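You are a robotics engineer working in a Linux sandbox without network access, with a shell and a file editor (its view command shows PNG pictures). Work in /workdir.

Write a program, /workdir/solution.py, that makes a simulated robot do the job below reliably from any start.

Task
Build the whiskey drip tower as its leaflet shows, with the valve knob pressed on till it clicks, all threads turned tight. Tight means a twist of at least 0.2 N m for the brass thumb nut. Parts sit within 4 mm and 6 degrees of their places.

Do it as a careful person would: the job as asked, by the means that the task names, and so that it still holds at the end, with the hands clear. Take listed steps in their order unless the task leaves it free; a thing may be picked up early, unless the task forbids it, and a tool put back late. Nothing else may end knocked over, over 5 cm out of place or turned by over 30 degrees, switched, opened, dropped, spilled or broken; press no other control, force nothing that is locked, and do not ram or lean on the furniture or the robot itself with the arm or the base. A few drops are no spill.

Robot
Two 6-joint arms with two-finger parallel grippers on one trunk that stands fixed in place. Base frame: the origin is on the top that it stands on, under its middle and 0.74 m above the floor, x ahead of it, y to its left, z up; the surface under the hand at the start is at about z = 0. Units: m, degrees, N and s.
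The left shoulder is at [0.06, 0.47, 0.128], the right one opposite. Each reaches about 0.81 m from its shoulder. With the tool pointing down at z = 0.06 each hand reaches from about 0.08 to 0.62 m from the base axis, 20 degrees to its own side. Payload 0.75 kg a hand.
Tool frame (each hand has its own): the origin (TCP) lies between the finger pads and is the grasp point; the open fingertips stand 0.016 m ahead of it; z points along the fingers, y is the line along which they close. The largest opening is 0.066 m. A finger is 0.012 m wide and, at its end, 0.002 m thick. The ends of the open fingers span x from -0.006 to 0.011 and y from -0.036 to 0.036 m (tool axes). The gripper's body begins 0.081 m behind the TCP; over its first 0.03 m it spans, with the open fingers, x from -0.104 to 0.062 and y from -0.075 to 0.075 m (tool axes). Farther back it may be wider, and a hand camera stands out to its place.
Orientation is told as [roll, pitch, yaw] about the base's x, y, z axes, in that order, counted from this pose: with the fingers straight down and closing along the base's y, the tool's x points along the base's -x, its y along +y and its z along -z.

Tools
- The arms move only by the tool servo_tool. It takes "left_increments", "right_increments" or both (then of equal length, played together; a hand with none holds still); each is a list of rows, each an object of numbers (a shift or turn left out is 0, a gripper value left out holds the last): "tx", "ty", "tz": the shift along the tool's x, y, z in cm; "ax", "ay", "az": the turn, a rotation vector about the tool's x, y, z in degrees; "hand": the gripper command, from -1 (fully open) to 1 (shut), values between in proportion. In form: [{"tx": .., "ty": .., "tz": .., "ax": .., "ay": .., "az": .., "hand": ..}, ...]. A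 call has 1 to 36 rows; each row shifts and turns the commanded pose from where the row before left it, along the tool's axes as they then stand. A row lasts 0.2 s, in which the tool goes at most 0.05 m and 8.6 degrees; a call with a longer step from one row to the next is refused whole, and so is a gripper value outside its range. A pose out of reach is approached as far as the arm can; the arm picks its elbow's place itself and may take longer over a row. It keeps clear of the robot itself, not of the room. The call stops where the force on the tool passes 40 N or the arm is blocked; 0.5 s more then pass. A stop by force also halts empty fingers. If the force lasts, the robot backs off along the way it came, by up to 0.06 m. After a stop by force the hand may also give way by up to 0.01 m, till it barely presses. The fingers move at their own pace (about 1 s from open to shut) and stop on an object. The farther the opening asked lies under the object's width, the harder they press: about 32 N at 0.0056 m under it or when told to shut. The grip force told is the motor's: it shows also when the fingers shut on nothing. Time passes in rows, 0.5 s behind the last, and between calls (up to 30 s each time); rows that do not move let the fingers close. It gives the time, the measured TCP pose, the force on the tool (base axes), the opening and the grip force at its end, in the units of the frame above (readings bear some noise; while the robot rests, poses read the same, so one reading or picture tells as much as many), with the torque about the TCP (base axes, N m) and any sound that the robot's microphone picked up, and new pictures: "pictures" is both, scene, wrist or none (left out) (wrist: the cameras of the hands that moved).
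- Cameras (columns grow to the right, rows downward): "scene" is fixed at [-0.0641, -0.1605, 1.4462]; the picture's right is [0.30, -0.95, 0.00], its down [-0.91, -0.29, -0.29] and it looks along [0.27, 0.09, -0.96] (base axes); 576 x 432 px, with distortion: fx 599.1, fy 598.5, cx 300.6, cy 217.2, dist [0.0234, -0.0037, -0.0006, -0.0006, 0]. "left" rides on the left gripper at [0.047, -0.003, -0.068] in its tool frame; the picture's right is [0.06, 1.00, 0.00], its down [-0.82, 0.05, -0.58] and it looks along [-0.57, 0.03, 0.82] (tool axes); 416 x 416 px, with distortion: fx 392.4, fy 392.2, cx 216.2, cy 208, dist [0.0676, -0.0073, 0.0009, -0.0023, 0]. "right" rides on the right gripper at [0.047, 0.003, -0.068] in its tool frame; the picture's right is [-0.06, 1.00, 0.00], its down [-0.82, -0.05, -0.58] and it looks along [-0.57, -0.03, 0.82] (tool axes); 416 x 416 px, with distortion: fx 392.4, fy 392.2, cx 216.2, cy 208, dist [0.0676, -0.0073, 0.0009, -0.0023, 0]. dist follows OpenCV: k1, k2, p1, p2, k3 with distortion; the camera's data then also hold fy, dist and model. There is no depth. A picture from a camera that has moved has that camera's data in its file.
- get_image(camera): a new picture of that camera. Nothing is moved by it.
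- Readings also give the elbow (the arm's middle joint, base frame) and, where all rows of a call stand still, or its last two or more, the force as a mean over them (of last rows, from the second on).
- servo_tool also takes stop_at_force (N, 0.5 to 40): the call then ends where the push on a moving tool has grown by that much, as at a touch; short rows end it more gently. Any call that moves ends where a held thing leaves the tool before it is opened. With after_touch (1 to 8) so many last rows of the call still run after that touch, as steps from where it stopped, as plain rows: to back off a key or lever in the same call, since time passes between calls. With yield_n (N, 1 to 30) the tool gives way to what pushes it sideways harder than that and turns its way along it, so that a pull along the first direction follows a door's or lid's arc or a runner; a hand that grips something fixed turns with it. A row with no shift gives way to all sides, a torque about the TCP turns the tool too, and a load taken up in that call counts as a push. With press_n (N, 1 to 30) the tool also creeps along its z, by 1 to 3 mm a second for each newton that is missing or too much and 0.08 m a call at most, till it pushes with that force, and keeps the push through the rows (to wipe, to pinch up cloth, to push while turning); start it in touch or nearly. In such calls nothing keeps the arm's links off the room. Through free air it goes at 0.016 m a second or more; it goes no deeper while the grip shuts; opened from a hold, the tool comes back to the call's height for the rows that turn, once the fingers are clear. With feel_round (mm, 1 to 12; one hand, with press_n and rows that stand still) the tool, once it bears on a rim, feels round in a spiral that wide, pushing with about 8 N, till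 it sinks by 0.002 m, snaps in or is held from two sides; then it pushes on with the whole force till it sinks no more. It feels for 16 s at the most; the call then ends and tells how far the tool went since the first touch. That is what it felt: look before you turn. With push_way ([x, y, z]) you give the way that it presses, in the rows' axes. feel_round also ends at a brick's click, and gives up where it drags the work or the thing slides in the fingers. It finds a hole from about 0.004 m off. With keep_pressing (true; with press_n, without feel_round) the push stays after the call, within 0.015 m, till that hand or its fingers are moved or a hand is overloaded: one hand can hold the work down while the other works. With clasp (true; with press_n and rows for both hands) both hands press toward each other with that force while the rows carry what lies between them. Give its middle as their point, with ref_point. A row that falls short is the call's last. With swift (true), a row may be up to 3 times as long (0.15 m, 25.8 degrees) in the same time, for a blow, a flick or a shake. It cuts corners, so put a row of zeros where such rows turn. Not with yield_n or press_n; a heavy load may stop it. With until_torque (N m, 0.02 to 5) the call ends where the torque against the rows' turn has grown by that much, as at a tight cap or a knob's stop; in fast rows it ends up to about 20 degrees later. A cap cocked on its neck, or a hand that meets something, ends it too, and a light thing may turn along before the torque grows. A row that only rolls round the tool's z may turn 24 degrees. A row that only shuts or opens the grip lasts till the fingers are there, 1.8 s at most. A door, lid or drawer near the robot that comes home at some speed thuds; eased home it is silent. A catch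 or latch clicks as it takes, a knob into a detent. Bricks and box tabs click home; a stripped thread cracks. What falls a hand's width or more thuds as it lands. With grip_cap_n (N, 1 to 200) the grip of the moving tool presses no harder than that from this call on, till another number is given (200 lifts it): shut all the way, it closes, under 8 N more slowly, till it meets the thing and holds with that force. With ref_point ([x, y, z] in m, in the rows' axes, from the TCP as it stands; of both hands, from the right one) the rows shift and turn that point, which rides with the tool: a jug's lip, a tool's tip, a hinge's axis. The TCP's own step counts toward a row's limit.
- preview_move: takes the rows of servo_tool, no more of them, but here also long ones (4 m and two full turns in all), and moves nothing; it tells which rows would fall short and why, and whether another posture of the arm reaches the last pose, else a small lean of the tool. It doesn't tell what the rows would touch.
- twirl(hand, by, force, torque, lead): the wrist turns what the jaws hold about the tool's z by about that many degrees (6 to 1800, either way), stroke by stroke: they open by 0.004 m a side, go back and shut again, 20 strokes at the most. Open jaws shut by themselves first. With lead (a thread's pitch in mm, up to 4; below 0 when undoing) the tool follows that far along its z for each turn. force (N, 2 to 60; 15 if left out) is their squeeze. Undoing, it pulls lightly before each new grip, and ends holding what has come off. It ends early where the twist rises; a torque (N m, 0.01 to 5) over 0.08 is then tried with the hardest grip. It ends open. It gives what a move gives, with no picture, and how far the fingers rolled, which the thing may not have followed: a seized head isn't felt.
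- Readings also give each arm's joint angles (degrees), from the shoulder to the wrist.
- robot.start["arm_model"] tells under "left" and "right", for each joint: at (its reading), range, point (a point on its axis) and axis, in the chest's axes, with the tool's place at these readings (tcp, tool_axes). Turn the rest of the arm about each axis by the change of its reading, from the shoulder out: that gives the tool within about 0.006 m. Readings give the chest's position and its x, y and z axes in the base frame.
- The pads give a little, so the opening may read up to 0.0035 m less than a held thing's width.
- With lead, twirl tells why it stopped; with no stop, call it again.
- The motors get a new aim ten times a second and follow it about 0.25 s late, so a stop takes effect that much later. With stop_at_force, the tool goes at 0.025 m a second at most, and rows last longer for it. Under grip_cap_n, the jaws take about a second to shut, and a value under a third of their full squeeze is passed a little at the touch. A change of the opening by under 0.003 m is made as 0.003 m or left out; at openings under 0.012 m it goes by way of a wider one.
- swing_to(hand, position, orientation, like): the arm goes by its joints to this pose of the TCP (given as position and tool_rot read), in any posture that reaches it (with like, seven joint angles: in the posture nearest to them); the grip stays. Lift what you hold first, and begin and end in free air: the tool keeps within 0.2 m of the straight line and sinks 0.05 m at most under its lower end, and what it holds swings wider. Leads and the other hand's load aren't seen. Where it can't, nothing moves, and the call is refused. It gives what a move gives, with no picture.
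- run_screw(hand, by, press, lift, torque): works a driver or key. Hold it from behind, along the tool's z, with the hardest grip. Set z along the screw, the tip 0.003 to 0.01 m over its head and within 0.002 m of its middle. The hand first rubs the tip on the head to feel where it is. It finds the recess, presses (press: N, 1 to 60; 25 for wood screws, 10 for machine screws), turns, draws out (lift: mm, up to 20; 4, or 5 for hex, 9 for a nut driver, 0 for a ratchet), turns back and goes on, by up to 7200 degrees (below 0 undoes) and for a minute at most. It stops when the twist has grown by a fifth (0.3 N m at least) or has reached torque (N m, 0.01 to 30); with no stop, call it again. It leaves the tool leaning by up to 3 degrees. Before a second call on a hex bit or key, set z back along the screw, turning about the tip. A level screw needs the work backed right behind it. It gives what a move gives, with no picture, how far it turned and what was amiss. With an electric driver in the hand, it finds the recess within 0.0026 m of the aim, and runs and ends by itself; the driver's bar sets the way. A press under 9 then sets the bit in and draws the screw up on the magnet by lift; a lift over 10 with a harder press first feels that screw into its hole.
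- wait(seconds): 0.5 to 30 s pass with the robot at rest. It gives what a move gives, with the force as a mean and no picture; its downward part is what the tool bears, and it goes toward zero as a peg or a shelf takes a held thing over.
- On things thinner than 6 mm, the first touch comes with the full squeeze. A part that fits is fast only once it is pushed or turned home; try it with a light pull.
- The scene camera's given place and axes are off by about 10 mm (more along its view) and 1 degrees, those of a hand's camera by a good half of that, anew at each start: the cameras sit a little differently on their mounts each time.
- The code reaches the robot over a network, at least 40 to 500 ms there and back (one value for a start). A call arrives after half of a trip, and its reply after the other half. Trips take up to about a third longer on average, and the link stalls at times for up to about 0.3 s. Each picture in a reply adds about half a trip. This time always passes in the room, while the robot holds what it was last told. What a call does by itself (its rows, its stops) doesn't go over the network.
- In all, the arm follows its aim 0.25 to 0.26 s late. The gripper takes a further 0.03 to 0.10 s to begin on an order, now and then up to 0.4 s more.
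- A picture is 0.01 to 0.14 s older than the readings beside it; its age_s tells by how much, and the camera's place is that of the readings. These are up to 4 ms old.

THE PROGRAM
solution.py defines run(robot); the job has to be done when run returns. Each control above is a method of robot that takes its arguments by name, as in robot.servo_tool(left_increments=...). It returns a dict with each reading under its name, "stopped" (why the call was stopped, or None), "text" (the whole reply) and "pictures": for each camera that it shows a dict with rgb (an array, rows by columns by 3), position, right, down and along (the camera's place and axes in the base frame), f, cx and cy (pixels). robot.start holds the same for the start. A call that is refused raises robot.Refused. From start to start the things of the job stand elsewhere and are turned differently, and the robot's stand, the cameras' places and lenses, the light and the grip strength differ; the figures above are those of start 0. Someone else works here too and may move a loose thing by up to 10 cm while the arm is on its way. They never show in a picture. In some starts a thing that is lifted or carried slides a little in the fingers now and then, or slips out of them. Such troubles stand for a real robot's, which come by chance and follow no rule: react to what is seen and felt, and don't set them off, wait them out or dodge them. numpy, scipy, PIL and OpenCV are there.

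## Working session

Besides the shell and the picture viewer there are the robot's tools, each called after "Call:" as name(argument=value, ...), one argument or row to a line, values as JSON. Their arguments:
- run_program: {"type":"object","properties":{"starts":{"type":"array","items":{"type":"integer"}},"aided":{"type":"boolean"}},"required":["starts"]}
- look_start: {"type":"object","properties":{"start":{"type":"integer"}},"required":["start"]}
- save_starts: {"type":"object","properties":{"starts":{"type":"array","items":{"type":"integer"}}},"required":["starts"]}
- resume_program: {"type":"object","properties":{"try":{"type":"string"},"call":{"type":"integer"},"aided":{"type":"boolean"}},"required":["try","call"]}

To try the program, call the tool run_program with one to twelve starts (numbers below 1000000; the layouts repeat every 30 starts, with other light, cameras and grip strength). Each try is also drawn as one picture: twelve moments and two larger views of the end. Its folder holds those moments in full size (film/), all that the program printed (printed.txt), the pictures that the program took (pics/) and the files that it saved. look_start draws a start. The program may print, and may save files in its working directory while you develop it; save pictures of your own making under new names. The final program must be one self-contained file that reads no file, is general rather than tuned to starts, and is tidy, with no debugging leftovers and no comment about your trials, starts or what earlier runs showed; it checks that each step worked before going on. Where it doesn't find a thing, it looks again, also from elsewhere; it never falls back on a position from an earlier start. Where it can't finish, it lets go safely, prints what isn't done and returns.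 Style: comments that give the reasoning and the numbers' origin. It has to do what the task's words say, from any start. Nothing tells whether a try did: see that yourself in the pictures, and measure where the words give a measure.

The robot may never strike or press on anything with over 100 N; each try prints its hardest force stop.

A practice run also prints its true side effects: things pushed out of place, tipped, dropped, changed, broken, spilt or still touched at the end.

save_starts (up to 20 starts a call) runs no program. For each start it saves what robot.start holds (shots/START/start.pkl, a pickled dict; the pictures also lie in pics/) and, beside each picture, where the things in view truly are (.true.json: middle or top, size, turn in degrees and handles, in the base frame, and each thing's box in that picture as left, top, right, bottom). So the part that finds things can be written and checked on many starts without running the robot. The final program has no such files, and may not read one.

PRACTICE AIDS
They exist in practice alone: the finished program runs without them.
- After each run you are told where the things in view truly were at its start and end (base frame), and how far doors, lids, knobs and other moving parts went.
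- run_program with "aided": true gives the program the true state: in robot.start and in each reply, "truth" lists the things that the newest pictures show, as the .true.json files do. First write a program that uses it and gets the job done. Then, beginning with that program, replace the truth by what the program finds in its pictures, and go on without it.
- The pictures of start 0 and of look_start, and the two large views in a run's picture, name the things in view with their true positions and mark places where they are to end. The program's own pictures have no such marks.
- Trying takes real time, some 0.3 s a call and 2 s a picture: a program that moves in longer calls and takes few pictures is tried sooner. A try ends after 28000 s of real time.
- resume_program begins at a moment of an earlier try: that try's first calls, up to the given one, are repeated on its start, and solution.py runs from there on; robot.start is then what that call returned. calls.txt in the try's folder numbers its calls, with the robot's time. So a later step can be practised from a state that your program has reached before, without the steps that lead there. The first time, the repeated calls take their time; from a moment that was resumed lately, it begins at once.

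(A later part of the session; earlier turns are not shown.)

```bash
cd /workdir; cat src/m_plan.py
```

```text
# ---------------------------------------------------------------- choosing a grasp

LEANS = (8, 16, 24, 31, 38, 44, 50, 57, 64, 72, 80, 90)     # degrees between the fingers and a part's axis


class Grasp:
    """A way to hold a part: the pads close on `width` at `point` (part's axes, mm), `ahead` of the TCP."""

    def __init__(self, point, heading, lean, width, ahead, cost, play):
        self.tool = frame(np.array(point) * MM, leaning(heading * DEG, lean * DEG)) @ frame((0, 0, -ahead * MM))
        self.width, self.lean, self.cost = width * MM, lean, cost
        self.opening = min(OPEN, self.width + play * MM)


def grasps(*grips, steepest=80, plays=(15,)):
    """Grasps at all leans for grips given as (point, heading, width, ahead, cost); the fingers open `plays` wider."""
    leans = [side * lean for lean in LEANS for side in (1, -1) if lean <= steepest]
    return [Grasp(point, heading, lean, width, ahead, cost + ((abs(lean) - 45) / 35) ** 2 + (15 - play) / 6, play)
            for point, heading, width, ahead, cost in grips for lean in leans for play in plays]


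def across(width, height, ahead, cost=0.0):
    return (0, 0, height), 0, width, ahead, cost


# Squat parts go between the very fingertips, whose lowest corner is then about 8 mm under the given height.
# A deck is taken by the web between its big hole and an edge.
GRASPS = {
    FLASK: grasps(across(29.6, 63, 10), across(56, 24, 9, 1)),
    SHORT: grasps(across(16, 76, 6), across(16, 62, 6, 0.2), across(16, 46, 6, 0.6), across(16, 62, 12.5, 2)),
    LONG: grasps(across(16, 96, 6), across(16, 80, 6), across(16, 62, 6, 0.2), across(16, 46, 6, 0.6),
                 across(16, 72, 12.5, 2)),
    DECK: grasps(*[(point, heading + back, width, 13, 0) for back in (0, 180) for point, heading, width in (
        ((0, -39.3, 7), 0, 29.4), ((0, 46.8, 7), 0, 44.4), ((46.3, 0, 7), 90, 43.4), ((-46.3, 0, 7), 90, 43.4))],
        steepest=50),
    JAR: grasps(across(58, 61, 9), across(58, 48, 8, 0.2)),
    FILTER: grasps(across(12, 69, 9), across(12, 58, 8, 0.3), across(12, 58, 12, 1.5), across(12, 42, 11, 2)),
    BASKET: grasps(across(49.4, 51.5, 11)),
    SPREADER: grasps(across(24, 13.5, 12), plays=(15, 8)),
    NUT: grasps(across(25.6, 10.5, 11), across(25.6, 15, 12, 1.5), plays=(15, 8)),
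    TANK: grasps(across(58, 72, 9), across(58, 58, 8, 0.2)),
    VALVE: grasps(across(12, 77, 10), across(12, 79, 13, 2)),
    LID: grasps(across(58, 16.5, 12)),
    KNOB: grasps(across(22, 10.5, 11), across(22, 15, 12, 1.5), plays=(15, 8)),
}
SPINS = turn_pose(np.arange(0, 360, 7.5) * DEG)


@functools.cache
def makeshift_grasps(shape):
    """Ways to take a part that has tipped over, only to lay it on its side in the open: by its widest piece from
    its lower end, or a short one from end to end."""
    _, radius, bottom, top = max(shape.bands, key=lambda band: (band[1], band[3] - band[2]))
    height = max((shape.height - (bottom + top) / 2) / MM, 10.5)
    choices = grasps(across(2 * radius / MM, height, 10.5), steepest=90, plays=(15, 8))
    for grasp in choices:
        grasp.tool = frame(2 * shape.middle, turn(0, math.pi)) @ grasp.tool
    for lean, play in itertools.product((90, -90), (15, 8)) if shape in STUBBY else ():
        choices.append(Grasp(shape.middle / MM, 0, lean, shape.height / MM, 11, 2 + (15 - play) / 6, play))
        choices[-1].tool = choices[-1].tool @ turn_pose(math.pi / 2)
    return choices


def tools_at(pose, shape, choices):
    """Tool poses (grasps x turns) for a part at a pose; a round part may be taken from any side."""
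    if shape.round and tilt_of(pose) > 5 * DEG:
        # The turns count from the one that has the fingers closing level.
        pose = pose @ turn_pose(math.atan2(pose[2, 1], pose[2, 0]))
    return pose @ (SPINS if shape.round else SPINS[:1]) @ np.array([grasp.tool for grasp in choices])[:, None]


def course_cost(room, arm, courses, openings, without, cost=None):
    """The worst crowding over several stacks of tool poses (grasps x turns), skipping what is ruled out already."""
    joints = [arm.joints_for(tools) for tools in courses]
    cost = np.zeros(joints[0].shape[:-1]) if cost is None else cost.copy()
    for before, after in zip(joints[:1] + joints, joints):
        cost[~arm.in_range(after) | (abs(after - before).max(-1) > 70 * DEG)] = np.inf
    for postures in joints:
        for opening in np.unique(openings):
            left = np.isfinite(cost) & (openings == opening)[:, None]
            if left.any():
                cost[left] = np.maximum(cost[left], room.crowding(arm, postures[left], opening, without))
    return cost


class Place:
    """Where a load is put: its pose, how far over that it comes near something, and how far it is left to fall."""

    def __init__(self, pose, entry=0.0, fall=0.0, final=False):
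        self.pose, self.entry, self.fall, self.final = pose, entry, fall, final


class Plan:
    def __init__(self, cost=np.inf, part=None, arm=None, grasp=None, place=None):
        self.cost, self.part, self.arm, self.grasp, self.place = cost, part, arm, grasp, place


def cheapest(plans):
    return min(plans, key=lambda plan: plan.cost, default=Plan())


LIFT = 0.04         # takes a part out of a stand or holder, and over the small parts around it
RUN_IN = 0.045      # the straight last piece of the way to a grasp


class Planner(Bench):
    def __init__(self, robot):
        super().__init__(robot)
        self.failed = []    # the plans that went wrong at the present step

    def loose(self, shape):
        return [part for part in self.room.parts if part.shape is shape and not part.fitted]

    def lift_for(self, part, pose):
        """How far a part is taken straight up; one that is caught on the tower goes up until it is off it."""
        stem = [each.pose[2, 3] + each.shape.height for each in self.room.known()
                if each.fitted and distances(carry(pose, [(0, 0, 0), *part.shape.bores * (1, 1, 0)]), each.shape.solids(
                    each.pose)).min() < 0]
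        return max([LIFT] + [top + 0.015 - pose[2, 3] for top in stem])

    def pick_costs(self, arm, part, pose, choices):
        tools = tools_at(pose, part.shape, choices)
        courses = [tools, tools @ frame((0, 0, -0.02)), tools @ frame((0, 0, -RUN_IN))]
        openings = np.array([grasp.opening for grasp in choices])
        cost = course_cost(self.room, arm, courses, openings, [part])
        courses = [raised(tools, share * self.lift_for(part, pose)) for share in (0, 0.5, 1)]
        return tools, course_cost(self.room, arm, courses, openings, [part], cost)

    def place_costs(self, arm, part, place, choices):
        tools = tools_at(place.pose, part.shape, choices)
        widths = np.array([grasp.width for grasp in choices])
        cost = course_cost(self.room, arm, [raised(tools, place.fall)], np.minimum(widths + 8 * MM, OPEN), [part])
        top = place.entry + 0.026
        heights = np.linspace(place.fall, top, 2 + int((top - place.fall) / 0.015))
        return tools, course_cost(self.room, arm, [raised(tools, height) for height in heights], widths, [part], cost)

    def lays(self, shape, on_side):
        """The poses, over a spot, in which a part may be put down for a while."""
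        if not shape.round:
            return turn_pose(yaw_of(self.foot.pose) + np.arange(4) * math.pi / 2)
        if shape is not VALVE and not on_side:
            return np.eye(4)[None]
        # A flat part cannot lie on its side, so it is let go leaning to the way that it is to fall.
        tipped = frame(rotation=turn(1, (72 if shape.radius > 1.4 * shape.height else 90) * DEG)) @ frame(-shape.middle)
        return turn_pose(np.arange(6) * 60 * DEG) @ raised(tipped, -carry(tipped, shape.skin)[:, 2].min())

    def free_places(self, part, on_side=False):
        """Roomy spots, well apart, where a part can be put down for a while; a pointed one may go into a ring stand."""
        others = [each for each in self.room.parts if not each.astray and all(each is not arm.load for arm in self.arms)]
        places, lays = [], self.lays(part.shape, on_side)
        if part.shape in (JAR, TANK) and not on_side:
            places = [Place(raised(stand.pose, 1.4 * MM), 0.022) for stand in others if stand.shape is STAND and all(
                length((each.middle - stand.middle)[:2]) > 0.057 for each in others if each.shape.round and each is not stand)]
        spots = np.array([(x, y, 0) for x in np.arange(0.1, 0.6, 0.02) for y in np.arange(-0.45, 0.46, 0.02)])
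        trays = [block(tray.pose, (-0.15, -0.15, -1), (0.15, 0.15, 1)) for tray in others if tray.shape is TRAY]
        off_trays = distances(spots, trays)
        spots[off_trays < 0, 2] = TRAY_TOP
        solids = self.room.fixed[1:] + self.room.pegs + [solid for each in others if each.shape is not TRAY
                                                         for solid in each.shape.solids(each.pose)]
        # A round part needs a disc of free table, a deck a square, which is taken as 4 x 4 small discs.
        radius = disc = max(part.shape.radius, length(carry(lays[0], part.shape.skin)[:, :2]).max())
        discs = np.zeros((1, 3))
        if not part.shape.round:
            radius, disc = 0.075, 0.024
            discs = carry(lays[0], [(x, y, 0) for x, y in itertools.product(np.linspace(-0.052, 0.052, 4), repeat=2)])
        room = distances(spots + np.vstack([discs + 0.012 * UP, discs + 0.06 * UP])[:, None], solids).min(0) - disc
        worth = np.minimum(room, 0.07) - 0.05 * length(spots - (0.28, 0, 0))
        worth[(room < 0.015) | ((off_trays > -0.6 * radius) & (off_trays < radius + 0.012))] = -1
        for _ in range(7 if len(lays) == 1 else 4):
            spot = spots[worth.argmax()]
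            places += [Place(frame(spot) @ lay) for lay in lays if worth.max() > -1]
            worth[length(spots - spot) < 0.1] = -1
        return places

    def picks(self, part, pose, choices):
        """For each arm, the cost of each grasp on a part at a pose."""
        return {arm: self.pick_costs(arm, part, pose, choices)[1].min(1) for arm in self.arms}

    def endings(self, part, place, choices):
        return {arm: self.place_costs(arm, part, place, choices)[1].min(1) for arm in self.arms}

    def plan_with(self, part, place, choices, picks, endings, extra=0.0):
        """The best arm and grasp; those like the ones that have failed at this step are shunned."""
        costs = {arm: picks[arm] + endings[arm] + extra + [grasp.cost + sum(
            4 * math.exp(-((plan.grasp.lean - grasp.lean) / 15) ** 2) for plan in self.failed if plan.arm is arm)
            for grasp in choices] for arm in self.arms}
        return cheapest(Plan(cost.min(), part, arm, choices[cost.argmin()], place) for arm, cost in costs.items())

    def plan_aside(self, part, on_side=False):
        """The best way to move a part to a free spot; only one that has tipped over is ever laid on its side."""
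        if on_side and not (part.shape.round and tilt_of(part.pose) > 25 * DEG):
            return Plan()
        choices = makeshift_grasps(part.shape) if on_side else GRASPS[part.shape]
        picks = self.picks(part, part.pose, choices)
        return cheapest(self.plan_with(part, spot, choices, picks, self.endings(part, spot, choices), 5 * on_side)
                        for spot in self.free_places(part, on_side))

    def ease_of(self, part, without=None):
        """The cost of the best grasp on a part as it lies, or as it would lie without another part."""
        choices, parts = GRASPS[part.shape], self.room.parts
        self.room.parts = [each for each in parts if each is not without]
        costs = np.array(list(self.picks(part, part.pose, choices).values())) + [grasp.cost for grasp in choices]
        self.room.parts = parts
        return costs.min()

    def choose(self, step):
        """The best first move toward a step: to the seat, or to a spot from which the part can be taken better."""
        loose, choices, spots, best = self.loose(step.shape), GRASPS[step.shape], None, Plan()
        starts = {part: self.picks(part, part.pose, choices) for part in loose}
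        # Letting a part slide down the last piece counts against a plan, as does putting it down in between.
        for fall, penalty in ((0, 0), (0.012, 3), (0.03, 6), (0.06, 14)):
            if best.cost < penalty + 2 or fall and fall > min(step.gates) - 0.008:
                continue
            seat, first = Place(self.seat_of(step), step.clear, fall, final=True), next(iter(starts))
            ending = self.endings(first, seat, choices)
            best = cheapest([best] + [self.plan_with(part, seat, choices, picks, ending, penalty)
                                      for part, picks in starts.items()])
            if best.cost > min(cost.min() for cost in ending.values()) + penalty + 4:
                spots = spots or [(spot, self.picks(first, spot.pose, choices), self.endings(first, spot, choices))
                                  for spot in self.free_places(first)]
                for spot, again, setting in spots:
                    onward = self.plan_with(first, seat, choices, again, ending, penalty + 1).cost
                    best = cheapest([best] + [self.plan_with(part, spot, choices, picks, setting, onward)
                                              for part, picks in starts.items()])
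        if best.cost > 8:
            best = cheapest([best] + [self.plan_aside(part, on_side=True) for part in loose
                                      if self.failed or self.ease_of(part) > 7])
        if not np.isfinite(best.cost):
            best = cheapest(self.plan_aside(other) for part in loose for other in self.room.parts
                            if other.shape in GRASPS and not other.fitted and 0 < length(other.middle - part.middle) < 0.13
                            and self.ease_of(part, other) < self.ease_of(part) - 3)
        if not np.isfinite(best.cost):
            raise NoWay("no grasp suits the %s" % step.shape.name)
        return best

    def hemmed_in(self, part, steps):
        """A plan to move a part away, if it would be hard to take once the given steps are done."""
        self.room.unseen = [solid for step in steps for solid in step.shape.solids(self.seat_of(step))]
        later = self.ease_of(part)
        self.room.unseen = []
        plan = cheapest(self.plan_aside(part, on_side) for on_side in (False, True) if later > 7)
        return plan if plan.cost < later - 2 else None

    def seat_of(self, step):
        return self.foot.pose @ frame(step.spot)

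    def best_tool(self, arm, place):
        """The tool's pose and its cost with the load, as it is held, at a place."""
        held = copy.copy(arm.grasp)
        held.tool = inverse(arm.hold)
        tools, cost = self.place_costs(arm, arm.load, place, [held])
        # Of the turns that a round load allows, one near the present posture is preferred.
        best = np.argmin(cost + 0.3 * np.nan_to_num(abs(arm.joints_for(tools) - arm.joints).max(-1)))
        return tools[0, best], cost[0, best]
```

```bash
cd /workdir; cat src/n_act.py
```

```text
# ---------------------------------------------------------------- taking and fitting parts

HOVER = 12 * MM     # how far over the first possible touch a part is lined up
# Where a load is offered, one try after the other: x and y in mm, and a turn in degrees for a deck.
# The tightest fits take it within about 0.8 mm, and pictures tell their place about as well.
OFFERS = [(0, 0, 0), (1, 0, 0.4), (-0.5, 0.9, -0.4), (-0.5, -0.9, 0.4),
          (0, 0, 0), (0.6, 1, 0.4), (-1.2, 0, -0.4), (0.6, -1, -0.4)]
RUB = 1.6 * MM
# The parts that may sit tight, and after how many offers they are pushed; the spreader often binds on its stem.
PUSHED_FROM = {SPREADER: 0, KNOB: 2, LID: 3}
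COLLAR = 8.5 * MM   # how far over their seats the collars of jar and tank meet the rim of a deck's hole or a stand


class Step:
    """Where a part goes: on or into `onto`, at `spot` and `height` (mm, the foot's axes).

    `gates` are the heights at which its underside has to get past an edge, and above `clear` it is in the open.
    """

    def __init__(self, shape, onto, spot, height, gates, clear=None):
        self.shape, self.onto, self.spot = shape, onto, np.array([*spot, height]) * MM
        self.gates = [(gate - height) * MM for gate in gates]
        self.clear = ((clear or gates[0]) - height) * MM


def seen_well(guess, share=0.66):
    """A part that is there shows about three quarters of its edges, and one of glass under half; asks a share of that."""
    return guess.score > share * (0.45 if guess.shape.glassy else 0.76)


class Fitter(Planner):
    def __init__(self, robot):
        super().__init__(robot)
        self.placed = {}    # for each step, the part that was put there

    def fitted(self, shape):
        """The highest part of a shape in the tower."""
        return max((part for part in self.room.parts if part.shape is shape and part.fitted),
                   key=lambda part: part.pose[2, 3])

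    def hiding(self, *shown):
        """What may stand between a camera and the given parts."""
        solids = [solid for part in self.room.known() if part not in shown and not part.shape.glassy
                  for solid in part.shape.solids(part.pose)]
        return solids + [solid for arm in self.arms if arm.load for solid in arm_solids(arm, arm.joints)[:6]]

    def refit(self, part, views):
        """Takes a part's pose from pictures. It has to show in the newest one, or else it has gone astray."""
        hiding = self.hiding(part)
        guess = best_lie(part.shape, part.pose, views, 2 * MM, hiding)
        newest = fit([Guess(part.shape, guess.pose, 0.7 * MM, DEG, hiding=hiding)], views[-1:], (1.2, 0.8))[0]
        say('   refit', (guess.pose[:3, 3] - part.pose[:3, 3]) / MM, 'z %.1f' % (guess.pose[2, 3] / MM), 'tilt %.1f' % (tilt_of(guess.pose) / DEG), 'score %.2f %.2f' % (guess.score, newest.score)) #D
        shot('refit', views, [guess]) #D
        part.astray = not seen_well(newest, 0.6 if part.shape in STUBBY else 0.48)
        if not part.astray:
            part.pose = settled(part.shape, guess.pose)

    def study(self, part, views=()):
        """Takes the pose of a part that lies oddly from two more close pictures."""
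        arm = self.nearer_arm(part.middle)
        if views := [*views, *self.watch(arm, part.middle, [part], (0.17, 0.22, 0.3), (35, 50, 70))]:
            self.refit(part, views)

    def pick(self, plan):
        """Grips a part. Tells whether it did; it does not if the part no longer lies as was planned for."""
        arm, part, grasp, planned = plan.arm, plan.part, plan.grasp, plan.part.pose

        def best_tool():
            # A grasp at the edge of what can be done is kept if the part is within a picture's error of where it was.
            near = length(carry(part.pose - planned, [(0, 0, 0), (0, 0, 0.06)])).max() < 3 * MM
            for pose in (part.pose, planned)[:1 + near]:
                tools, cost = self.pick_costs(arm, part, pose, [grasp])
                if np.isfinite(cost.min()):
                    return tools[0, cost.argmin()]
            raise NoWay("the grasp chosen does not suit the %s as it lies" % part.shape.name)

        def as_planned(view):
            views.append(view)
            self.refit(part, views)
            if not part.astray and part.pose[:3, 2] @ planned[:3, 2] < math.cos(25 * DEG):
                self.study(part, views)
                return False
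            return not part.astray

        # The first look is from some 45 degrees off the one that the hand will have just before it takes the part.
        sight = (best_tool() @ arm.mount)[:3, 2]
        arm.grip(OPEN)
        first = self.look_at(arm, part.middle, (0.18, 0.24) if part.shape.round else (0.26, 0.32), (40, 55, 75),
                             without=[part], prefer=lambda _, sights: 3 * (sights @ sight - 0.7) ** 2)
        views = []
        if first and not as_planned(first):
            return False
        aimed = best_tool()
        arm.grip(grasp.opening)
        self.room.travel(arm, arm.joints_for(aimed @ frame((0, 0, -RUN_IN))))
        if not as_planned(arm.look()):
            return False
        tool = self.tool_on(part.shape, part.pose, grasp.tool, aimed)
        relative = inverse(part.pose) @ tool
        arm.arrive(tool @ frame((0, 0, -0.028)), tool[:3, 2])
        # From here until it is in the hand, a trouble may well have pushed the part.
        part.astray = True
        arm.go_on(tool, stop_at_force=25)
        if length(arm.tool[:3, 3] - tool[:3, 3]) > 3.5 * MM:
            arm.arrive(tool, tool[:3, 2], 1.2 * MM)
        if length(arm.tool[:3, 3] - tool[:3, 3]) > 6 * MM:
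            raise Trouble("the hand does not get to the %s" % part.shape.name)
        arm.grip(0)
        say('   gripped %.1f' % (arm.width / MM), arm.link.reading[arm.name + '_grip_force'], (arm.tool[:3, 3] - tool[:3, 3]) / MM) #D
        # The pads bring the part to their middle, and square to them.
        middle = carry(inverse(relative), (0, 0, 0.01))
        slide = (carry(inverse(arm.tool) @ part.pose, middle) - carry(inverse(relative), middle)) * (1, 0, 1)
        arm.load, arm.grasp, arm.hold = part, grasp, frame(slide) @ inverse(relative)
        part.astray = False
        if not arm.holding:
            raise Trouble("the fingers did not close on the %s as they should" % part.shape.name)
        return True

    def find_load(self, arm, own, others=()):
        """Finds how the load sits, and tells whether it shows well; it may have slid down between the pads and
        swung about their axis. The hand's own picture tells little of a swing, so that is left to the other hand's."""
        shape, grip = arm.load.shape, own.tool @ frame((0, 0, 0.01))
        down = unit(own.tool[2, 1] * own.tool[:3, 1] - UP)

        def tried(slide, swing, shift, twist, blur):
            pose = frame(slide * down) @ grip @ frame(rotation=turn(1, swing)) @ inverse(grip) @ own.tool @ arm.hold
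            return fit([Guess(shape, pose, (shift, 0.8 * MM, shift), (DEG, twist, DEG), own.tool[:3, :3],
                              self.hiding(arm.load) if others else (), (grip[:3, 3], 1))],
                       [own, *others], blur, [0] + [2 * MM] * len(others))[0]

        # The load is taken to have moved far only if that fits clearly better.
        best = tried(0, 0, 1 * MM, 2 * DEG if others else 0.4 * DEG, (0, 3, 1.5, 0.8))
        kept = best.score
        slides = [(slide, 0) for slide in np.arange(0, 0.06 if shape in SLENDER else MM, 8 * MM)]
        swings = [(0, swing) for swing in np.arange(-75, 76, 10) * DEG if others]
        for moves in (slides, swings):
            for slide, swing in moves:
                guess = tried(slide, swing, 3 * MM, 5 * DEG if others else 0.4 * DEG, (0, 6, 3, 1.5, 0.8))
                if (guess.score > max(best.score, kept + 0.06) and seen_well(guess, 0.5)
                        and distances(grip[None, :3, 3], shape.solids(guess.pose)) < 6 * MM):
                    best = guess
            if seen_well(best, 0.8):
                break
        change = inverse(own.tool) @ best.pose @ inverse(arm.hold) #D
        say('   in hand', carry(change, (0, 0, 0.01)) / MM - (0, 0, 10), rotation_vector(change[:3, :3]) / DEG, 'score %.2f %.2f' % (kept, best.score), len(others)) #D
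        shot('hand', fit.views, [best], grip[:3, 3]) #D
        if seen_well(best, 0.4):
            arm.hold = inverse(own.tool) @ best.pose
        return seen_well(best, 0.6)

    def in_hand(self, arm, closely=False):
        """Checks the load in the hand's own picture and, if asked to or if that leaves a doubt, from the side."""
        if not arm.holding:
            raise Trouble("the %s has left the hand" % arm.load.shape.name)
        if closely or not self.find_load(arm, arm.look()):
            other = self.other(arm)
            others = self.watch(other, carry(arm.tool @ arm.hold, arm.load.shape.middle), [arm.load], (0.2, 0.25))
            self.park(other)
            self.find_load(arm, arm.look(), others)

    @staticmethod
    def tool_on(shape, pose, relative, near):
        """The tool's pose with a part at `pose`; about a round part it is turned so that it stands about as in `near`."""
        if shape.round:
            rest = inverse(pose) @ near @ inverse(relative)
            pose = pose @ turn_pose(math.atan2(rest[1, 0] - rest[0, 1], rest[0, 0] + rest[1, 1]))
        return pose @ relative

    def tool_over(self, arm, seat, near):
        return self.tool_on(arm.load.shape, seat, inverse(arm.hold), near)

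    def bring(self, arm, place, closely=False):
        """Carries the load to above a place; gives the tool's pose with it there."""
        for last in (False, True):
            near, cost = self.best_tool(arm, place)
            if not np.isfinite(cost):
                raise NoWay("the %s cannot be put there as it is held" % arm.load.shape.name)
            above = raised(near, place.entry + 0.026)
            if length((above - arm.tool)[:3, 3]) > 0.02 or abs(arm.joints_for(above) - arm.joints).max() > 12 * DEG:
                self.room.travel(arm, arm.joints_for(above))
            if not last:
                self.in_hand(arm, closely)
        return near

    def measure(self, arm, step):
        """Finds the load and what it goes onto in the same pictures.

        Gives the seat as this arm finds it, or None if the load is not in the hand as was thought.
        """
        onto, load, other = self.fitted(step.onto), arm.load, self.other(arm)
        for last in (False, True):
            seat = self.seat_of(step)
            point = seat[:3, 3] + step.clear * UP
            others = self.watch(other, point + 0.008 * UP, [load], (0.16, 0.2, 0.25) if load.shape.round else (0.22, 0.28))
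            own = arm.look()
            held = Guess(load.shape, own.tool @ arm.hold, 1.5 * MM, 2 * DEG, hiding=self.hiding(load))
            cover = [] if load.shape.glassy else load.shape.solids(held.pose)
            target = Guess(onto.shape, onto.pose, (1.5 * MM, 1.5 * MM, 0.8 * MM), (0.2 * DEG, 0.2 * DEG, 0.5 * DEG),
                           hiding=self.hiding(onto) + cover, focus=(point, 0.045 if load.shape.round else 0.1))
            fit([held, target], [own] + others, slack=[0] + [2 * MM] * len(others))
            found = target.pose @ inverse(onto.pose) @ seat
            shift = carry(found, step.clear * UP) - point
            say('   measure: load-entry', (held.pose[:3, 3] - point - shift) / MM, 'tilt', held.pose[:2, 2] / DEG, 'seat moved', shift / MM, 'scores %.2f %.2f' % (held.score, target.score), [round(yaw_of(v.pose[:, [2, 0, 1]]) / DEG) for v in [own] + others], '' if load.shape.round else 'yaw %.2f' % (wrap(yaw_of(held.pose) - yaw_of(found)) / DEG)) #D
            shot('measure', fit.views, [held, target], point) #D
            # A slender load that has slid along itself still shows a good half of its edges where they were.
            hold, sure = inverse(own.tool) @ held.pose, seen_well(held, 0.85 if load.shape in SLENDER else 0.6)
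            if not sure:
                self.find_load(arm, own, others)
                sure = seen_well(held, 0.6) and length((arm.hold - hold)[:3, 3]) < 5 * MM
            if sure:
                arm.hold = hold
            if last or seen_well(target) and length(shift[:2]) < 2.8 * MM:
                break
            self.find_tower(other)
        self.park(other)
        if not seen_well(target, 0.4) and onto is not self.foot:
            onto.fitted, onto.astray = False, True
            raise Trouble("the %s does not show in its place" % onto.shape.name)
        if not sure:
            return None
        # What it goes onto may lean a little, but the load is offered upright.
        return frame(seat[:3, 3] + shift, turn(2, yaw_of(found))) if seen_well(target, 0.4) else seat

    def height_over(self, arm, seat):
        return (arm.tool @ arm.hold)[2, 3] - seat[2, 3]

    def line_up(self, arm, step, place):
        """Brings the load over its place; gives the seat as this arm finds it, or None if the load has slid."""
        near = self.bring(arm, place)
        arm.arrive(raised(self.tool_over(arm, place.pose, near), step.clear + HOVER), -UP, 1.5 * MM)
        seat = self.measure(arm, step)
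        if seat is not None and step.clear > step.gates[0]:
            arm.glide(raised(self.tool_over(arm, seat, near), step.clear + HOVER))
        return seat

    def push(self, arm, seat, until, most):
        """Pushes a tight load down, with 4 N more each time that it hardly gives, until it clicks or is `until` over
        its seat."""
        force, line = 4, raised(arm.tool, -self.height_over(arm, seat))
        while force <= most and (height := self.height_over(arm, seat)) > until and not self.link.clicked:
            arm.bear_down(force, raised(line, height))
            say('      bear', force, ((arm.tool @ arm.hold)[:3, 3] - seat[:3, 3]) / MM, 'tilt %.1f' % (tilt_of(arm.tool @ arm.hold) / DEG), 'F', arm.force) #D
            if self.height_over(arm, seat) > height - 1.2 * MM:
                force += 4
        arm.bear_down(0, arm.tool)

    def pass_gate(self, arm, seat, gate, guided):
        """Takes the load down past a height at which it may land on an edge; tells whether it got past.

        It is aimed only 8 mm lower, which the soft arm makes a push of 5 to 12 N. After a miss it is rubbed round
        a small circle, pushed if it may be a tight fit, and then offered again at other spots.
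        """
        near, past = arm.tool, max(gate - 4 * MM, 3 * MM)
        for count, (x, y, yaw) in enumerate(OFFERS if guided else OFFERS[:4]):
            line = self.tool_over(arm, frame((x * MM, y * MM, 0)) @ seat @ turn_pose(yaw * DEG), near)
            if guided:
                arm.edge_down(raised(line, gate + 2.5 * MM))
            else:
                arm.arrive(raised(line, gate + 4 * MM), -UP)
            under = raised(line, max(gate - 8 * MM, -1 * MM))
            arm.go_on(under, 2.5 * MM)
            if self.height_over(arm, seat) > past:
                self.shaken = True
                circle = turn(2, np.arange(15) * 30 * DEG)[..., 0] * RUB
                arm.go_through(np.array([under, *frame(circle) @ under, under]))
                say('      rub', arm.miss(under) / MM, 'F', arm.force) #D
            if self.height_over(arm, seat) > past and gate < 0.02 and count >= PUSHED_FROM.get(arm.load.shape, np.inf):
                self.push(arm, seat, past, 16 if count == 0 else 24)
            if self.height_over(arm, seat) < past:
                return True
            say('    gate %.1f missed, height %.1f' % (gate / MM, self.height_over(arm, seat) / MM)) #D
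        return False

    def lift_off(self, arm, step):
        """Takes a load straight up until it is in the open."""
        arm.glide(raised(arm.tool, max(step.clear + 0.02 - self.height_over(arm, self.seat_of(step)), 0.01)))

    def lower(self, arm, seat, fall):
        """Takes a guided load down to `fall` over its seat, in pieces, so that a jam is noticed before it is forced;
        tells whether it got there."""
        def left():
            return self.height_over(arm, seat) - fall

        def freed():
            # A load that has slid down in the fingers is there sooner than was thought.
            self.in_hand(arm)
            return left() < 3.5 * MM or self.pass_gate(arm, seat, left() + fall, True)

        jams = 0
        while (before := left()) > 6 * MM:
            arm.go_on(raised(arm.goal, -min(before - 2 * MM, 0.012)))
            if left() > 6 * MM and (left() > before - 3 * MM or arm.miss(arm.goal)[2] < -6 * MM):
                jams += 1
                if jams > 3 or not freed():
                    return False
        for force in () if fall else (4, 8):
            arm.press(-UP, force)
            if left() < 2.5 * MM or not freed():
                break
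        say('   lowered to %.1f' % (left() / MM)) #D
        return left() < (6 * MM if fall else 3.5 * MM)

    def withdraw(self, arm):
        """Takes an empty hand away from what is between or next to its fingers, in straight pieces, into the open."""
        for _ in range(4):
            tool = arm.tool
            back = -unit(tool[:3, 2] * (1, 1, 0))
            goals = [frame(0.04 * unit(way)) @ tool for way in (-tool[:3, 2], UP, UP - tool[:3, 2], back, back + 0.3 * UP)]
            gaps = [self.room.gaps(arm, arm.joints_for(between(tool, goal, 5 * MM, DEG)[1:])) for goal in goals]
            best = np.argmax([gap.min() + 0.1 * gap.mean() for gap in gaps])
            if gaps[best][-1] < self.room.gaps(arm, arm.joints) or gaps[best].min() < -0.5:
                return
            arm.glide(goals[best], 0.012)
            if gaps[best][-1] > 0.018:
                return

    def clear_away(self):
        for arm in self.arms:
            if self.room.gaps(arm, arm.joints) < 0.015:
                self.withdraw(arm)
            self.park(arm)

    def release(self, arm):
        """Opens the fingers so that they are as far from the load as from anything else."""
        part, plays = arm.load, np.array([8, 13, 18, 26]) * MM
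        part.pose = arm.tool @ arm.hold
        openings = np.minimum(arm.grasp.width + plays, OPEN)
        room = [min(self.room.gaps(arm, arm.joints, opening=opening, without=[part]), (opening - arm.grasp.width) / 2)
                + 0.05 * opening for opening in openings]
        arm.grip(openings[np.argmax(room)] if part.shape.round else openings[1])
        arm.load = None
        return part

    def put_down(self, arm, place):
        # A slender part topples unless it is truly upright, which only a view from the side tells.
        shape = arm.load.shape
        goal = self.tool_over(arm, place.pose, self.bring(arm, place, shape in (*SLENDER, JAR, TANK)))
        arm.arrive(raised(goal, place.entry + 6 * MM), -UP, 1.2 * MM)
        if place.entry:
            self.pass_gate(arm, place.pose, COLLAR, False)
        else:
            arm.go_on(raised(goal, 1 * MM))
        arm.press(-UP, 2)
        part = self.release(arm)
        part.astray = True
        self.withdraw(arm)
        self.refit(part, [arm.look()])

    def inspect(self, step, part, arm, seat=None):
        """Whether pictures show a part on its seat, to 3 mm and 4 degrees; if so it counts as fitted.

        If the arm has just measured the seat, one picture from where it stands may do.
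        """
        views = [arm.look()] if seat is not None else []
        for closely in (False, True) if views else (True,):
            if closely:
                seat = self.seat_of(step)
                views += self.watch(arm, carry(seat, part.shape.height * UP), [part], (0.16, 0.22, 0.28), (20, 35, 55))
            guess = fit([Guess(part.shape, seat, 2 * MM, 2 * DEG, hiding=self.hiding(part))], views)[0]
            off = carry(guess.pose, part.shape.middle) - carry(seat, part.shape.middle)
            say('   inspect', off / MM, 'tilt %.1f score %.2f' % (tilt_of(guess.pose) / DEG, guess.score)) #D
            shot('inspect', views, [guess]) #D
            # At the right height and upright, a part can only be on its seat, so sideways it is allowed the error
            # of the tower's own place as well.
            if seen_well(guess) and length(off * ((0.5, 0.5, 1) if closely else 1)) < 3 * MM and tilt_of(guess.pose) < 4 * DEG:
                part.pose, part.fitted, part.astray = self.seat_of(step), True, False
                self.placed[step] = part
                return True
        return False
```

```bash
cd /workdir; cat src/o_turn.py src/p_job.py
```

```text
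# ---------------------------------------------------------------- turning the nuts

# The hands cannot point straight down over the nuts, so they lean and swing about the rod instead of rolling.
TURNING = grasps(across(25.6, 14, 8), steepest=57, plays=(11,))
THREAD_START = 7 * MM       # how far over the deck a nut rests before its thread has taken
NEARLY_DOWN = 1.6 * MM      # a nut that is down reads 0.5 to 1 mm over the deck; a turn takes it 1.25 mm
# The task asks for 0.2 N m. Past its seat a nut's twist grows by 0.01 N m a degree, until the pads slip at about 0.3.
# Readings scatter by 0.05, so one at the first value counts for nothing, and one at the second counts in full.
TIGHT = (0.2, 0.3)


def eased(start, end):
    """The angles of a stroke's rows, eased in and out so that the hand does not jerk the tower."""
    share = np.r_[0, np.cumsum([0.4, 0.8] + [1] * int(abs(end - start) / (7 * DEG) - 1.4) + [0.8, 0.4])]
    return start + (end - start) * share / share[-1]


class Turner(Fitter):
    def plan_strokes(self, nut):
        """The arm, the grasp, the first turn and the angle of the longest free stroke about a nut."""
        best = (-np.inf, None)
        turns = np.arange(len(SPINS))
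        deck_top = self.fitted(DECK).pose[2, 3] + DECK.height
        for arm in self.arms:
            tools = tools_at(frame((*nut.pose[:2, 3], deck_top)), NUT, TURNING)
            cost = course_cost(self.room, arm, [tools, raised(tools, THREAD_START + 0.006)],
                               np.array([grasp.opening for grasp in TURNING]), [nut])
            joints = arm.joints_for(tools)
            cost[~(abs(joints - np.roll(joints, 1, 1)).max(-1) < 22 * DEG)] = np.inf
            run_in = course_cost(self.room, arm, [tools @ frame((0, 0, -RUN_IN))], np.full(len(TURNING), OPEN), [nut])
            for count in range(4, 18):
                runs = (turns[:, None] - np.arange(count)) % len(turns)
                worth = math.log(count) - 0.35 * np.maximum(cost[:, runs].max(-1), run_in)
                grasp, first = np.unravel_index(worth.argmax(), worth.shape)
                if worth.max() > best[0]:
                    best = (worth.max(), (arm, TURNING[grasp], SPINS[first], (count - 1) * yaw_of(SPINS[1])))
        if best[1] is None:
            raise NoWay("no hand can turn the nut")
        return best[1]

    def see_nut(self, arm, nut):
        """Takes a nut's place, and with it the tower's, from a picture; gives how high it stands over the deck."""
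        deck, hiding = self.fitted(DECK), self.hiding(nut)
        views = [arm.look()]
        for shift in np.array([(1.5, 1.5, 1.5), (3, 3, 1.5)]) * MM:
            guess = Guess(NUT, nut.pose, shift, DEG, hiding=hiding)
            under = Guess(DECK, deck.pose, shift, (0.2 * DEG, 0.2 * DEG, DEG), hiding=NUT.solids(nut.pose),
                          focus=(nut.middle, 0.06))
            if seen_well(fit([guess, under], views)[0], 0.7):
                break
        gap = carry(inverse(under.pose), guess.pose[:3, 3])[2] - DECK.height
        say('   nut', (guess.pose[:3, 3] - nut.pose[:3, 3]) / MM, 'z %.1f gap %.1f' % (guess.pose[2, 3] / MM, gap / MM), '%.2f %.2f' % (guess.score, under.score)) #D
        shot('nut', fit.views, [guess, under]) #D
        if not seen_well(guess, 0.55):
            raise Trouble("the nut does not show on its rod")
        moved = frame((guess.pose - nut.pose)[:3, 3] * (1, 1, 0))
        for part in self.room.parts:
            if part.fitted:
                part.pose = moved @ part.pose
        nut.pose = frame(guess.pose[:3, 3])
        return gap

    def tighten(self, nut):
        """Runs a nut down its rod, stroke by stroke, until three readings have shown it tight."""
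        nut.pose = frame(nut.pose[:3, 3])
        self.clear_away()
        arm, grasp, first, span = self.plan_strokes(nut)
        say('   strokes', arm.name, grasp.lean, 'span %.0f' % (span / DEG)) #D
        knots = np.r_[0, np.linspace(8 * DEG, span, 5)]

        def tools(angles):
            return nut.pose @ first @ turn_pose(-angles) @ grasp.tool

        def forward(angles, **options):
            rows = np.array([np.interp(angles[1:], knots, column) for column in trims.T]).T
            arm.go_through(tools(angles), rows, **options)

        def back(angle):
            angles = eased(angle, 0)
            arm.go_through(tools(angles), np.linspace(arm.trim, trims[0], len(angles))[1:])
            say('      back', arm.miss(arm.goal) / MM) #D
            trims[0] = arm.better_trim()

        def rehearse(strokes):
            """Strokes with open fingers show how the arm strays along the way, and the twist of its own friction."""
            friction[:] = 0
            for _ in range(strokes):
                for k in range(1, len(knots)):
                    forward(eased(knots[k - 1], knots[k]))
                    say('      free', arm.miss(arm.goal) / MM, 'twist %.2f' % arm.twist_about(nut.middle)) #D
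                    trims[k:] += arm.better_trim() - arm.trim
                    friction[k] += abs(arm.twist_about(nut.middle)) / strokes
                back(span)
            return nut.pose[:2, 3]

        arm.grip(grasp.opening)
        self.room.travel(arm, arm.joints_for(tools(0) @ frame((0, 0, -RUN_IN))))
        self.shaken = True
        self.see_nut(arm, nut)
        arm.arrive(tools(0) @ frame((0, 0, -0.028)), tools(0)[:3, 2])
        arm.go_on(tools(0))
        trims, friction = np.tile(arm.better_trim(), (len(knots), 1)), np.zeros(len(knots))
        rehearsed_at = rehearse(3)
        tight = turned = felt = 0
        resisting = False
        while turned < 9 * 2 * math.pi and felt < 2 * 2 * math.pi:
            gap = self.see_nut(arm, nut)
            if length(arm.miss(tools(0))) > 3 * MM:
                arm.arrive(tools(0), tools(0)[:3, 2], 1.2 * MM)
            if length(nut.pose[:2, 3] - rehearsed_at) > 1.5 * MM:
                # The strokes have begun to drag the tower, so they no longer run true.
                rehearsed_at = rehearse(2)
            arm.grip(0)
            if not -4.5 * MM < arm.width - grasp.width < 2 * MM:
                raise Trouble("the fingers did not close on the nut")
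            if gap > NEARLY_DOWN and tight < 0.2 and not resisting:
                try:
                    forward(eased(0, span), until_torque=1.1 * TIGHT[0])
                    angle = span
                    say('      swing', arm.miss(arm.goal) / MM, 'w %.1f twist %.2f' % (arm.width / MM, arm.twist_about(nut.middle)), arm.force) #D
                except Stopped:
                    angle, resisting = abs(yaw_of(arm.tool @ inverse(tools(0)))), True
            else:
                # Pads that slip walk off the nut and drag the tower, so the last turn is felt out in small steps.
                angle, twist, resisting, began = 0, 0, False, arm.miss(arm.goal)
                while angle < span - 6 * DEG and tight < 3 and length((arm.miss(arm.goal) - began)[:2]) < 2.5 * MM:
                    angles = angle + np.linspace(0, 3 if twist > 0.07 else 6, 3) * DEG
                    angle = angles[-1]
                    forward(angles)
                    twist = arm.twist_about(nut.middle) - np.interp(angle, knots[1:], friction[1:])
                    tight += np.interp(twist, TIGHT, (0, 1))
                    say('      feel %.0f %.2f w %.1f' % (angle / DEG, twist, arm.width / MM), arm.miss(arm.goal) / MM) #D
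                felt += angle
            turned += angle
            arm.grip(grasp.opening)
            if tight >= 3:
                gap = self.see_nut(arm, nut)
                self.withdraw(arm)
                if gap > NEARLY_DOWN:
                    break
                return
            back(angle)
        raise Trouble("the nut does not come down tight")


# ---------------------------------------------------------------- the job

# The leaflet's order. Heights follow from the parts' forms, counted from the table. A rod has two edges: its tip,
# and the end of its thread.
ROD = (250, 229.5)
STEPS = ([Step(FLASK, FOOT, (0, 0), 18, [24])] + [Step(SHORT, FOOT, rod, 18, ROD) for rod in ROD_PLACES]
         + [Step(DECK, FOOT, (0, 0), 106, ROD), Step(JAR, DECK, (0, 0), 92, [92 + COLLAR / MM], clear=114),
            Step(FILTER, JAR, (0, 0), 118, [162]), Step(BASKET, FILTER, (0, 0), 122, [194, 162], clear=196),
            Step(SPREADER, FILTER, (0, 0), 178, [194], clear=196)]
         + [Step(LONG, FOOT, rod, 114, ROD) for rod in ROD_PLACES] + [Step(DECK, FOOT, (0, 0), 222, ROD)]
         + [Step(NUT, FOOT, rod, 237, [250]) for rod in ROD_PLACES]
         + [Step(TANK, DECK, (0, 0), 208, [208 + COLLAR / MM], clear=230), Step(VALVE, TANK, (0, 0), 223, [232], clear=290),
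            Step(LID, TANK, (0, 0), 283, [314, 304, 290]), Step(KNOB, VALVE, (0, 0), 304, [314])])
TRIES = 8           # at one step, before the job is given up
PATIENCE = 8000     # seconds after which a trouble is not tried again; the whole job takes about 3500


class Builder(Turner):
    def __init__(self, robot):
        super().__init__(robot)
        self.secured = set()    # the steps whose nut is tight, or whose knob has clicked
        self.plan = None        # the one that is being carried out
        self.weighed = set()    # (step, part) for which it has been worked out whether the part is in the way

    def is_placed(self, step):
        return step in self.placed and self.placed[step].fitted

    def is_done(self, step):
        return self.is_placed(step) and (step in self.secured or step.shape not in (NUT, KNOB))

    def next_step(self):
        return next((step for step in STEPS if not self.is_done(step)), None)

    def over_tower(self, pose):
        return length((pose[:3, 3] - self.foot.pose[:3, 3])[:2]) < 0.085

    def set_aside(self, arm):
        """Puts the load down on the handiest free spot that there is a way to."""
        places = self.free_places(arm.load, on_side=arm.grasp not in GRASPS[arm.load.shape])
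        for place in sorted(places, key=lambda place: self.best_tool(arm, place)[1])[:3]:
            with contextlib.suppress(NoWay):
                return self.put_down(arm, place) if arm.load else None
        raise NoWay("the load cannot be put down")

    def calm(self, step, keep=False):
        """After a trouble: takes both hands away, and puts down what is still held, unless it is kept for another go."""
        self.link.call("wait", seconds=1)
        self.shaken = True
        for arm in sorted(self.arms, key=lambda arm: arm.load is not None):
            arm.stay()
            if arm.holding and not (arm.load.shape is KNOB and self.link.clicked):
                if self.over_tower(arm.tool @ arm.hold) and self.height_over(arm, self.seat_of(step)) < step.clear + 0.01:
                    self.lift_off(arm, step)
                if keep:
                    continue
                self.set_aside(arm)
            elif arm.load:
                part, pose = arm.load, arm.tool @ arm.hold
                part.pose = self.seat_of(step) if self.over_tower(pose) else frame(pose[:3, 3] * (1, 1, 0))
                part.astray, arm.load = True, None
                arm.grip(min(OPEN, arm.grasp.width + 0.008))
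            elif arm.width < OPEN - 2 * MM and self.link.reading[arm.name + "_grip_force"] > 5:
                arm.grip(min(OPEN, arm.width + 0.01))
            if arm.tool[2, 3] < 0.15 or self.room.gaps(arm, arm.joints) < 0.015:
                self.withdraw(arm)
            self.park(arm)

    def find_caught(self, part, step, views):
        """Looks for a part at all heights of its way onto its seat: upright, or else askew."""
        seat, heights = self.seat_of(step), np.arange(0, step.clear + 0.004, 0.004)
        hiding = self.hiding(part)
        best = max((fit([Guess(part.shape, raised(seat, height), 2.5 * MM, 3 * DEG, hiding=hiding)], views)[0]
                    for height in heights), key=lambda guess: guess.score)
        say('   caught?', (best.pose - seat)[:3, 3] / MM, 'tilt %.1f score %.2f' % (tilt_of(best.pose) / DEG, best.score)) #D
        shot('caught', views, [best]) #D
        if seen_well(best, 0.72):
            return [Part(part.shape, best.pose)]
        return find_parts([part.shape], views, seat[:3, 3] + heights[:, None] * UP,
                          [each for each in self.room.known() if each.shape is part.shape])

    def recover(self, part, step):
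        """Finds a part that has gone astray: on its seat, caught on the way there, or lying about."""
        found, keep_out = [], []
        if part.shape is step.shape and self.over_tower(part.pose):
            arm, seat = self.nearer_arm(part.middle), self.seat_of(step)
            keep_out = [drum(seat, part.shape.radius + 0.01, 0, step.clear + part.shape.height)]
            self.room.unseen = keep_out
            try:
                self.find_tower(arm)
                if self.inspect(step, part, arm):
                    return
                span = step.clear + part.shape.height
                views = self.watch(arm, carry(self.seat_of(step), span / 2 * UP), [part],
                                   (0.3, 0.36) if span > 0.15 else (0.2, 0.26))
                self.park(arm)
            finally:
                self.room.unseen = []
            found = self.find_caught(part, step, views)
        found = found or self.search(part.shape, part.middle, keep_out)
        if length(found[0].middle - part.middle) < 6 * MM:
            # It had not moved, so it does not show from where the plan had the hand.
            self.shun_plan()
        self.room.parts.remove(part)
        self.take_in(found)

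    def shun_plan(self):
        if self.plan and self.plan not in self.failed:
            self.failed.append(self.plan)

    def make_room(self, step):
        """Before a deck goes on: a plan to move away a part that it would hem in, if there is one."""
        for part in self.room.parts if step.shape is DECK else ():
            if (part.shape in GRASPS and part.shape is not DECK and not part.fitted and (step, part) not in self.weighed
                    and length((part.middle - self.foot.middle)[:2]) < 0.22):
                self.weighed.add((step, part))
                due = max(i for i, each in enumerate(STEPS) if each.shape is part.shape)
                if plan := self.hemmed_in(part, STEPS[:due]):
                    return plan
        return None

    def decide(self, step):
        """The next move. If there is none, the parts may not lie as was thought, or one may still be elsewhere."""
        for studied in (False, True) if self.loose(step.shape) else ():
            for part in self.loose(step.shape) if studied else ():
                self.study(part)
                if part.astray:
                    self.recover(part, step)
            self.clear_away()
            with contextlib.suppress(NoWay):
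                return self.make_room(step) or self.choose(step)
        self.take_in(self.search(step.shape))
        return self.choose(step)

    def advance(self, step):
        """Makes one move toward having a step's part on its seat."""
        for part in [part for part in self.room.parts if part.astray]:
            self.recover(part, step)
        if self.shaken:
            arm = min(self.arms, key=lambda arm: (arm.load is not None, length(arm.tool[:3, 3] - self.foot.middle)))
            self.find_tower(arm)
            self.park(arm)
        if self.is_placed(step):
            return
        if not any(arm.load for arm in self.arms):
            self.plan = plan = self.decide(step)
            say('  plan', plan.part.shape.name.split()[-1], plan.arm.name, 'lean', plan.grasp.lean, 'w', plan.grasp.width / MM, 'cost %.1f' % plan.cost, 'fall', plan.place.fall, 'from', plan.part.pose[:3, 3] / MM, '' if plan.place.final else ('RELAY', plan.place.pose[:3, 3] / MM)) #D
            self.link.clicked = False
            if not self.pick(plan):
                say('  MOVED') #D
                return
            if plan.place.final and self.carry_on(plan.arm, step, plan.place.fall):
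                return
            plan.arm.glide(raised(plan.arm.tool, self.lift_for(plan.part, plan.arm.tool @ plan.arm.hold)))
        if self.plan.place.final:
            self.install(self.plan.arm, step, self.plan.place.fall)
        else:
            self.put_down(self.plan.arm, self.plan.place)

    def attempt(self, step):
        for _ in range(7):
            self.advance(step)
            if self.is_placed(step):
                break
        else:
            raise Trouble("the %s cannot be taken as it has to be" % step.shape.name)
        self.plan = None
        if step.shape is NUT:
            self.tighten(self.placed[step])
        if step.shape is KNOB and not self.link.clicked:
            self.placed.pop(step).fitted = False
            raise Trouble("the knob sits on its stem but has not clicked")
        self.secured.add(step)

    def take_home(self, arm, step, seat, fall):
        """Takes a guided load the rest of its way and lets go; tells whether it did.

        One that jams high up is never let go, since it would perch or fall far. One that jams just over its seat is
        let go, to be taken afresh, since pulling it off could lift what it is wedged on.
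        """
        if step.shape in (KNOB, SPREADER):
            # A push fit takes up to 25 N. Only its click tells that the knob is home.
            self.push(arm, seat, -0.01 if step.shape is KNOB else 0.5 * MM, 32 if step.shape is KNOB else 24)
        elif not self.lower(arm, seat, fall) and self.height_over(arm, seat) > min(step.gates[-1] - 2 * MM, 0.015):
            return False
        part = self.release(arm)
        self.withdraw(arm)
        part.pose, part.astray = seat, True
        if not self.inspect(step, part, arm, seat):
            raise Trouble("the %s is not on its seat" % part.shape.name)
        return True

    def carry_on(self, arm, step, fall):
        """If the part just gripped was caught on the way to its seat, takes it on from there; tells whether it did."""
        pose, seat = arm.load.pose, self.seat_of(step)
        x, y, height = pose[:3, 3] - seat[:3, 3]
        return (math.hypot(x, y) < 5 * MM and -4 * MM < height < step.clear - MM and tilt_of(pose) < 10 * DEG
                and self.take_home(arm, step, frame(pose[:3, 3] - height * UP, turn(2, yaw_of(pose))), fall))

    def install(self, arm, step, fall):
        """Puts the load on its seat."""
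        for _ in range(3):
            seat = self.line_up(arm, step, Place(self.seat_of(step), step.clear, fall))
            if seat is None:
                continue
            if (all(self.pass_gate(arm, seat, gate, guided=gate < step.gates[0]) for gate in step.gates)
                    and self.take_home(arm, step, seat, fall)):
                return
            self.lift_off(arm, step)
        raise Trouble("the %s does not go on" % step.shape.name)

    def build(self):
        """Works at the first step that is not done, until all are or one has failed too often."""
        failures, troubled = dict.fromkeys(STEPS, 0), None
        while step := self.next_step():
            say('STEP', STEPS.index(step), step.shape.name, 't=%.0f' % self.link.reading['t']) #D
            if STEPS.index(step) >= LAST: return #D
            try:
                if troubled:
                    # Every other time the load stays in the hand, since putting it down has risks of its own.
                    self.calm(troubled, keep=troubled is step and failures[step] % 2 == 1)
                    troubled = None
                self.attempt(step)
                self.failed = []
                keep(self, 'done%d' % STEPS.index(step)) #D
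            except Trouble as trouble:
                say('  TROUBLE', trouble) #D
                keep(self, 'trouble') #D
                troubled = troubled or step
                self.shun_plan()
                failures[step] += 1
                if failures[step] == TRIES or self.link.reading["t"] > PATIENCE:
                    raise

    def stand_back(self):
        """Leaves both hands empty and clear, as far as that can still be done."""
        step = self.next_step() or STEPS[-1]
        for _ in range(3):
            with contextlib.suppress(Trouble):
                return self.calm(step)
        # With no way to a free spot, a load is eased down onto whatever is under it.
        for arm in self.arms:
            with contextlib.suppress(Trouble):
                while arm.load:
                    height = arm.tool[2, 3]
                    arm.press(-UP, 3, rows=15)
                    if arm.tool[2, 3] > height - 0.01:
                        self.release(arm)
                self.withdraw(arm)


def run(robot):
    builder = Builder(robot)
    try:
        builder.survey()
        builder.build()
    except Trouble as trouble:
        print("Giving up:", trouble)
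    builder.stand_back()
    left = [step.shape.name for step in STEPS if not builder.is_done(step)]
    print("Not done: " + ", ".join(left) if left else "The drip tower is built.")
```

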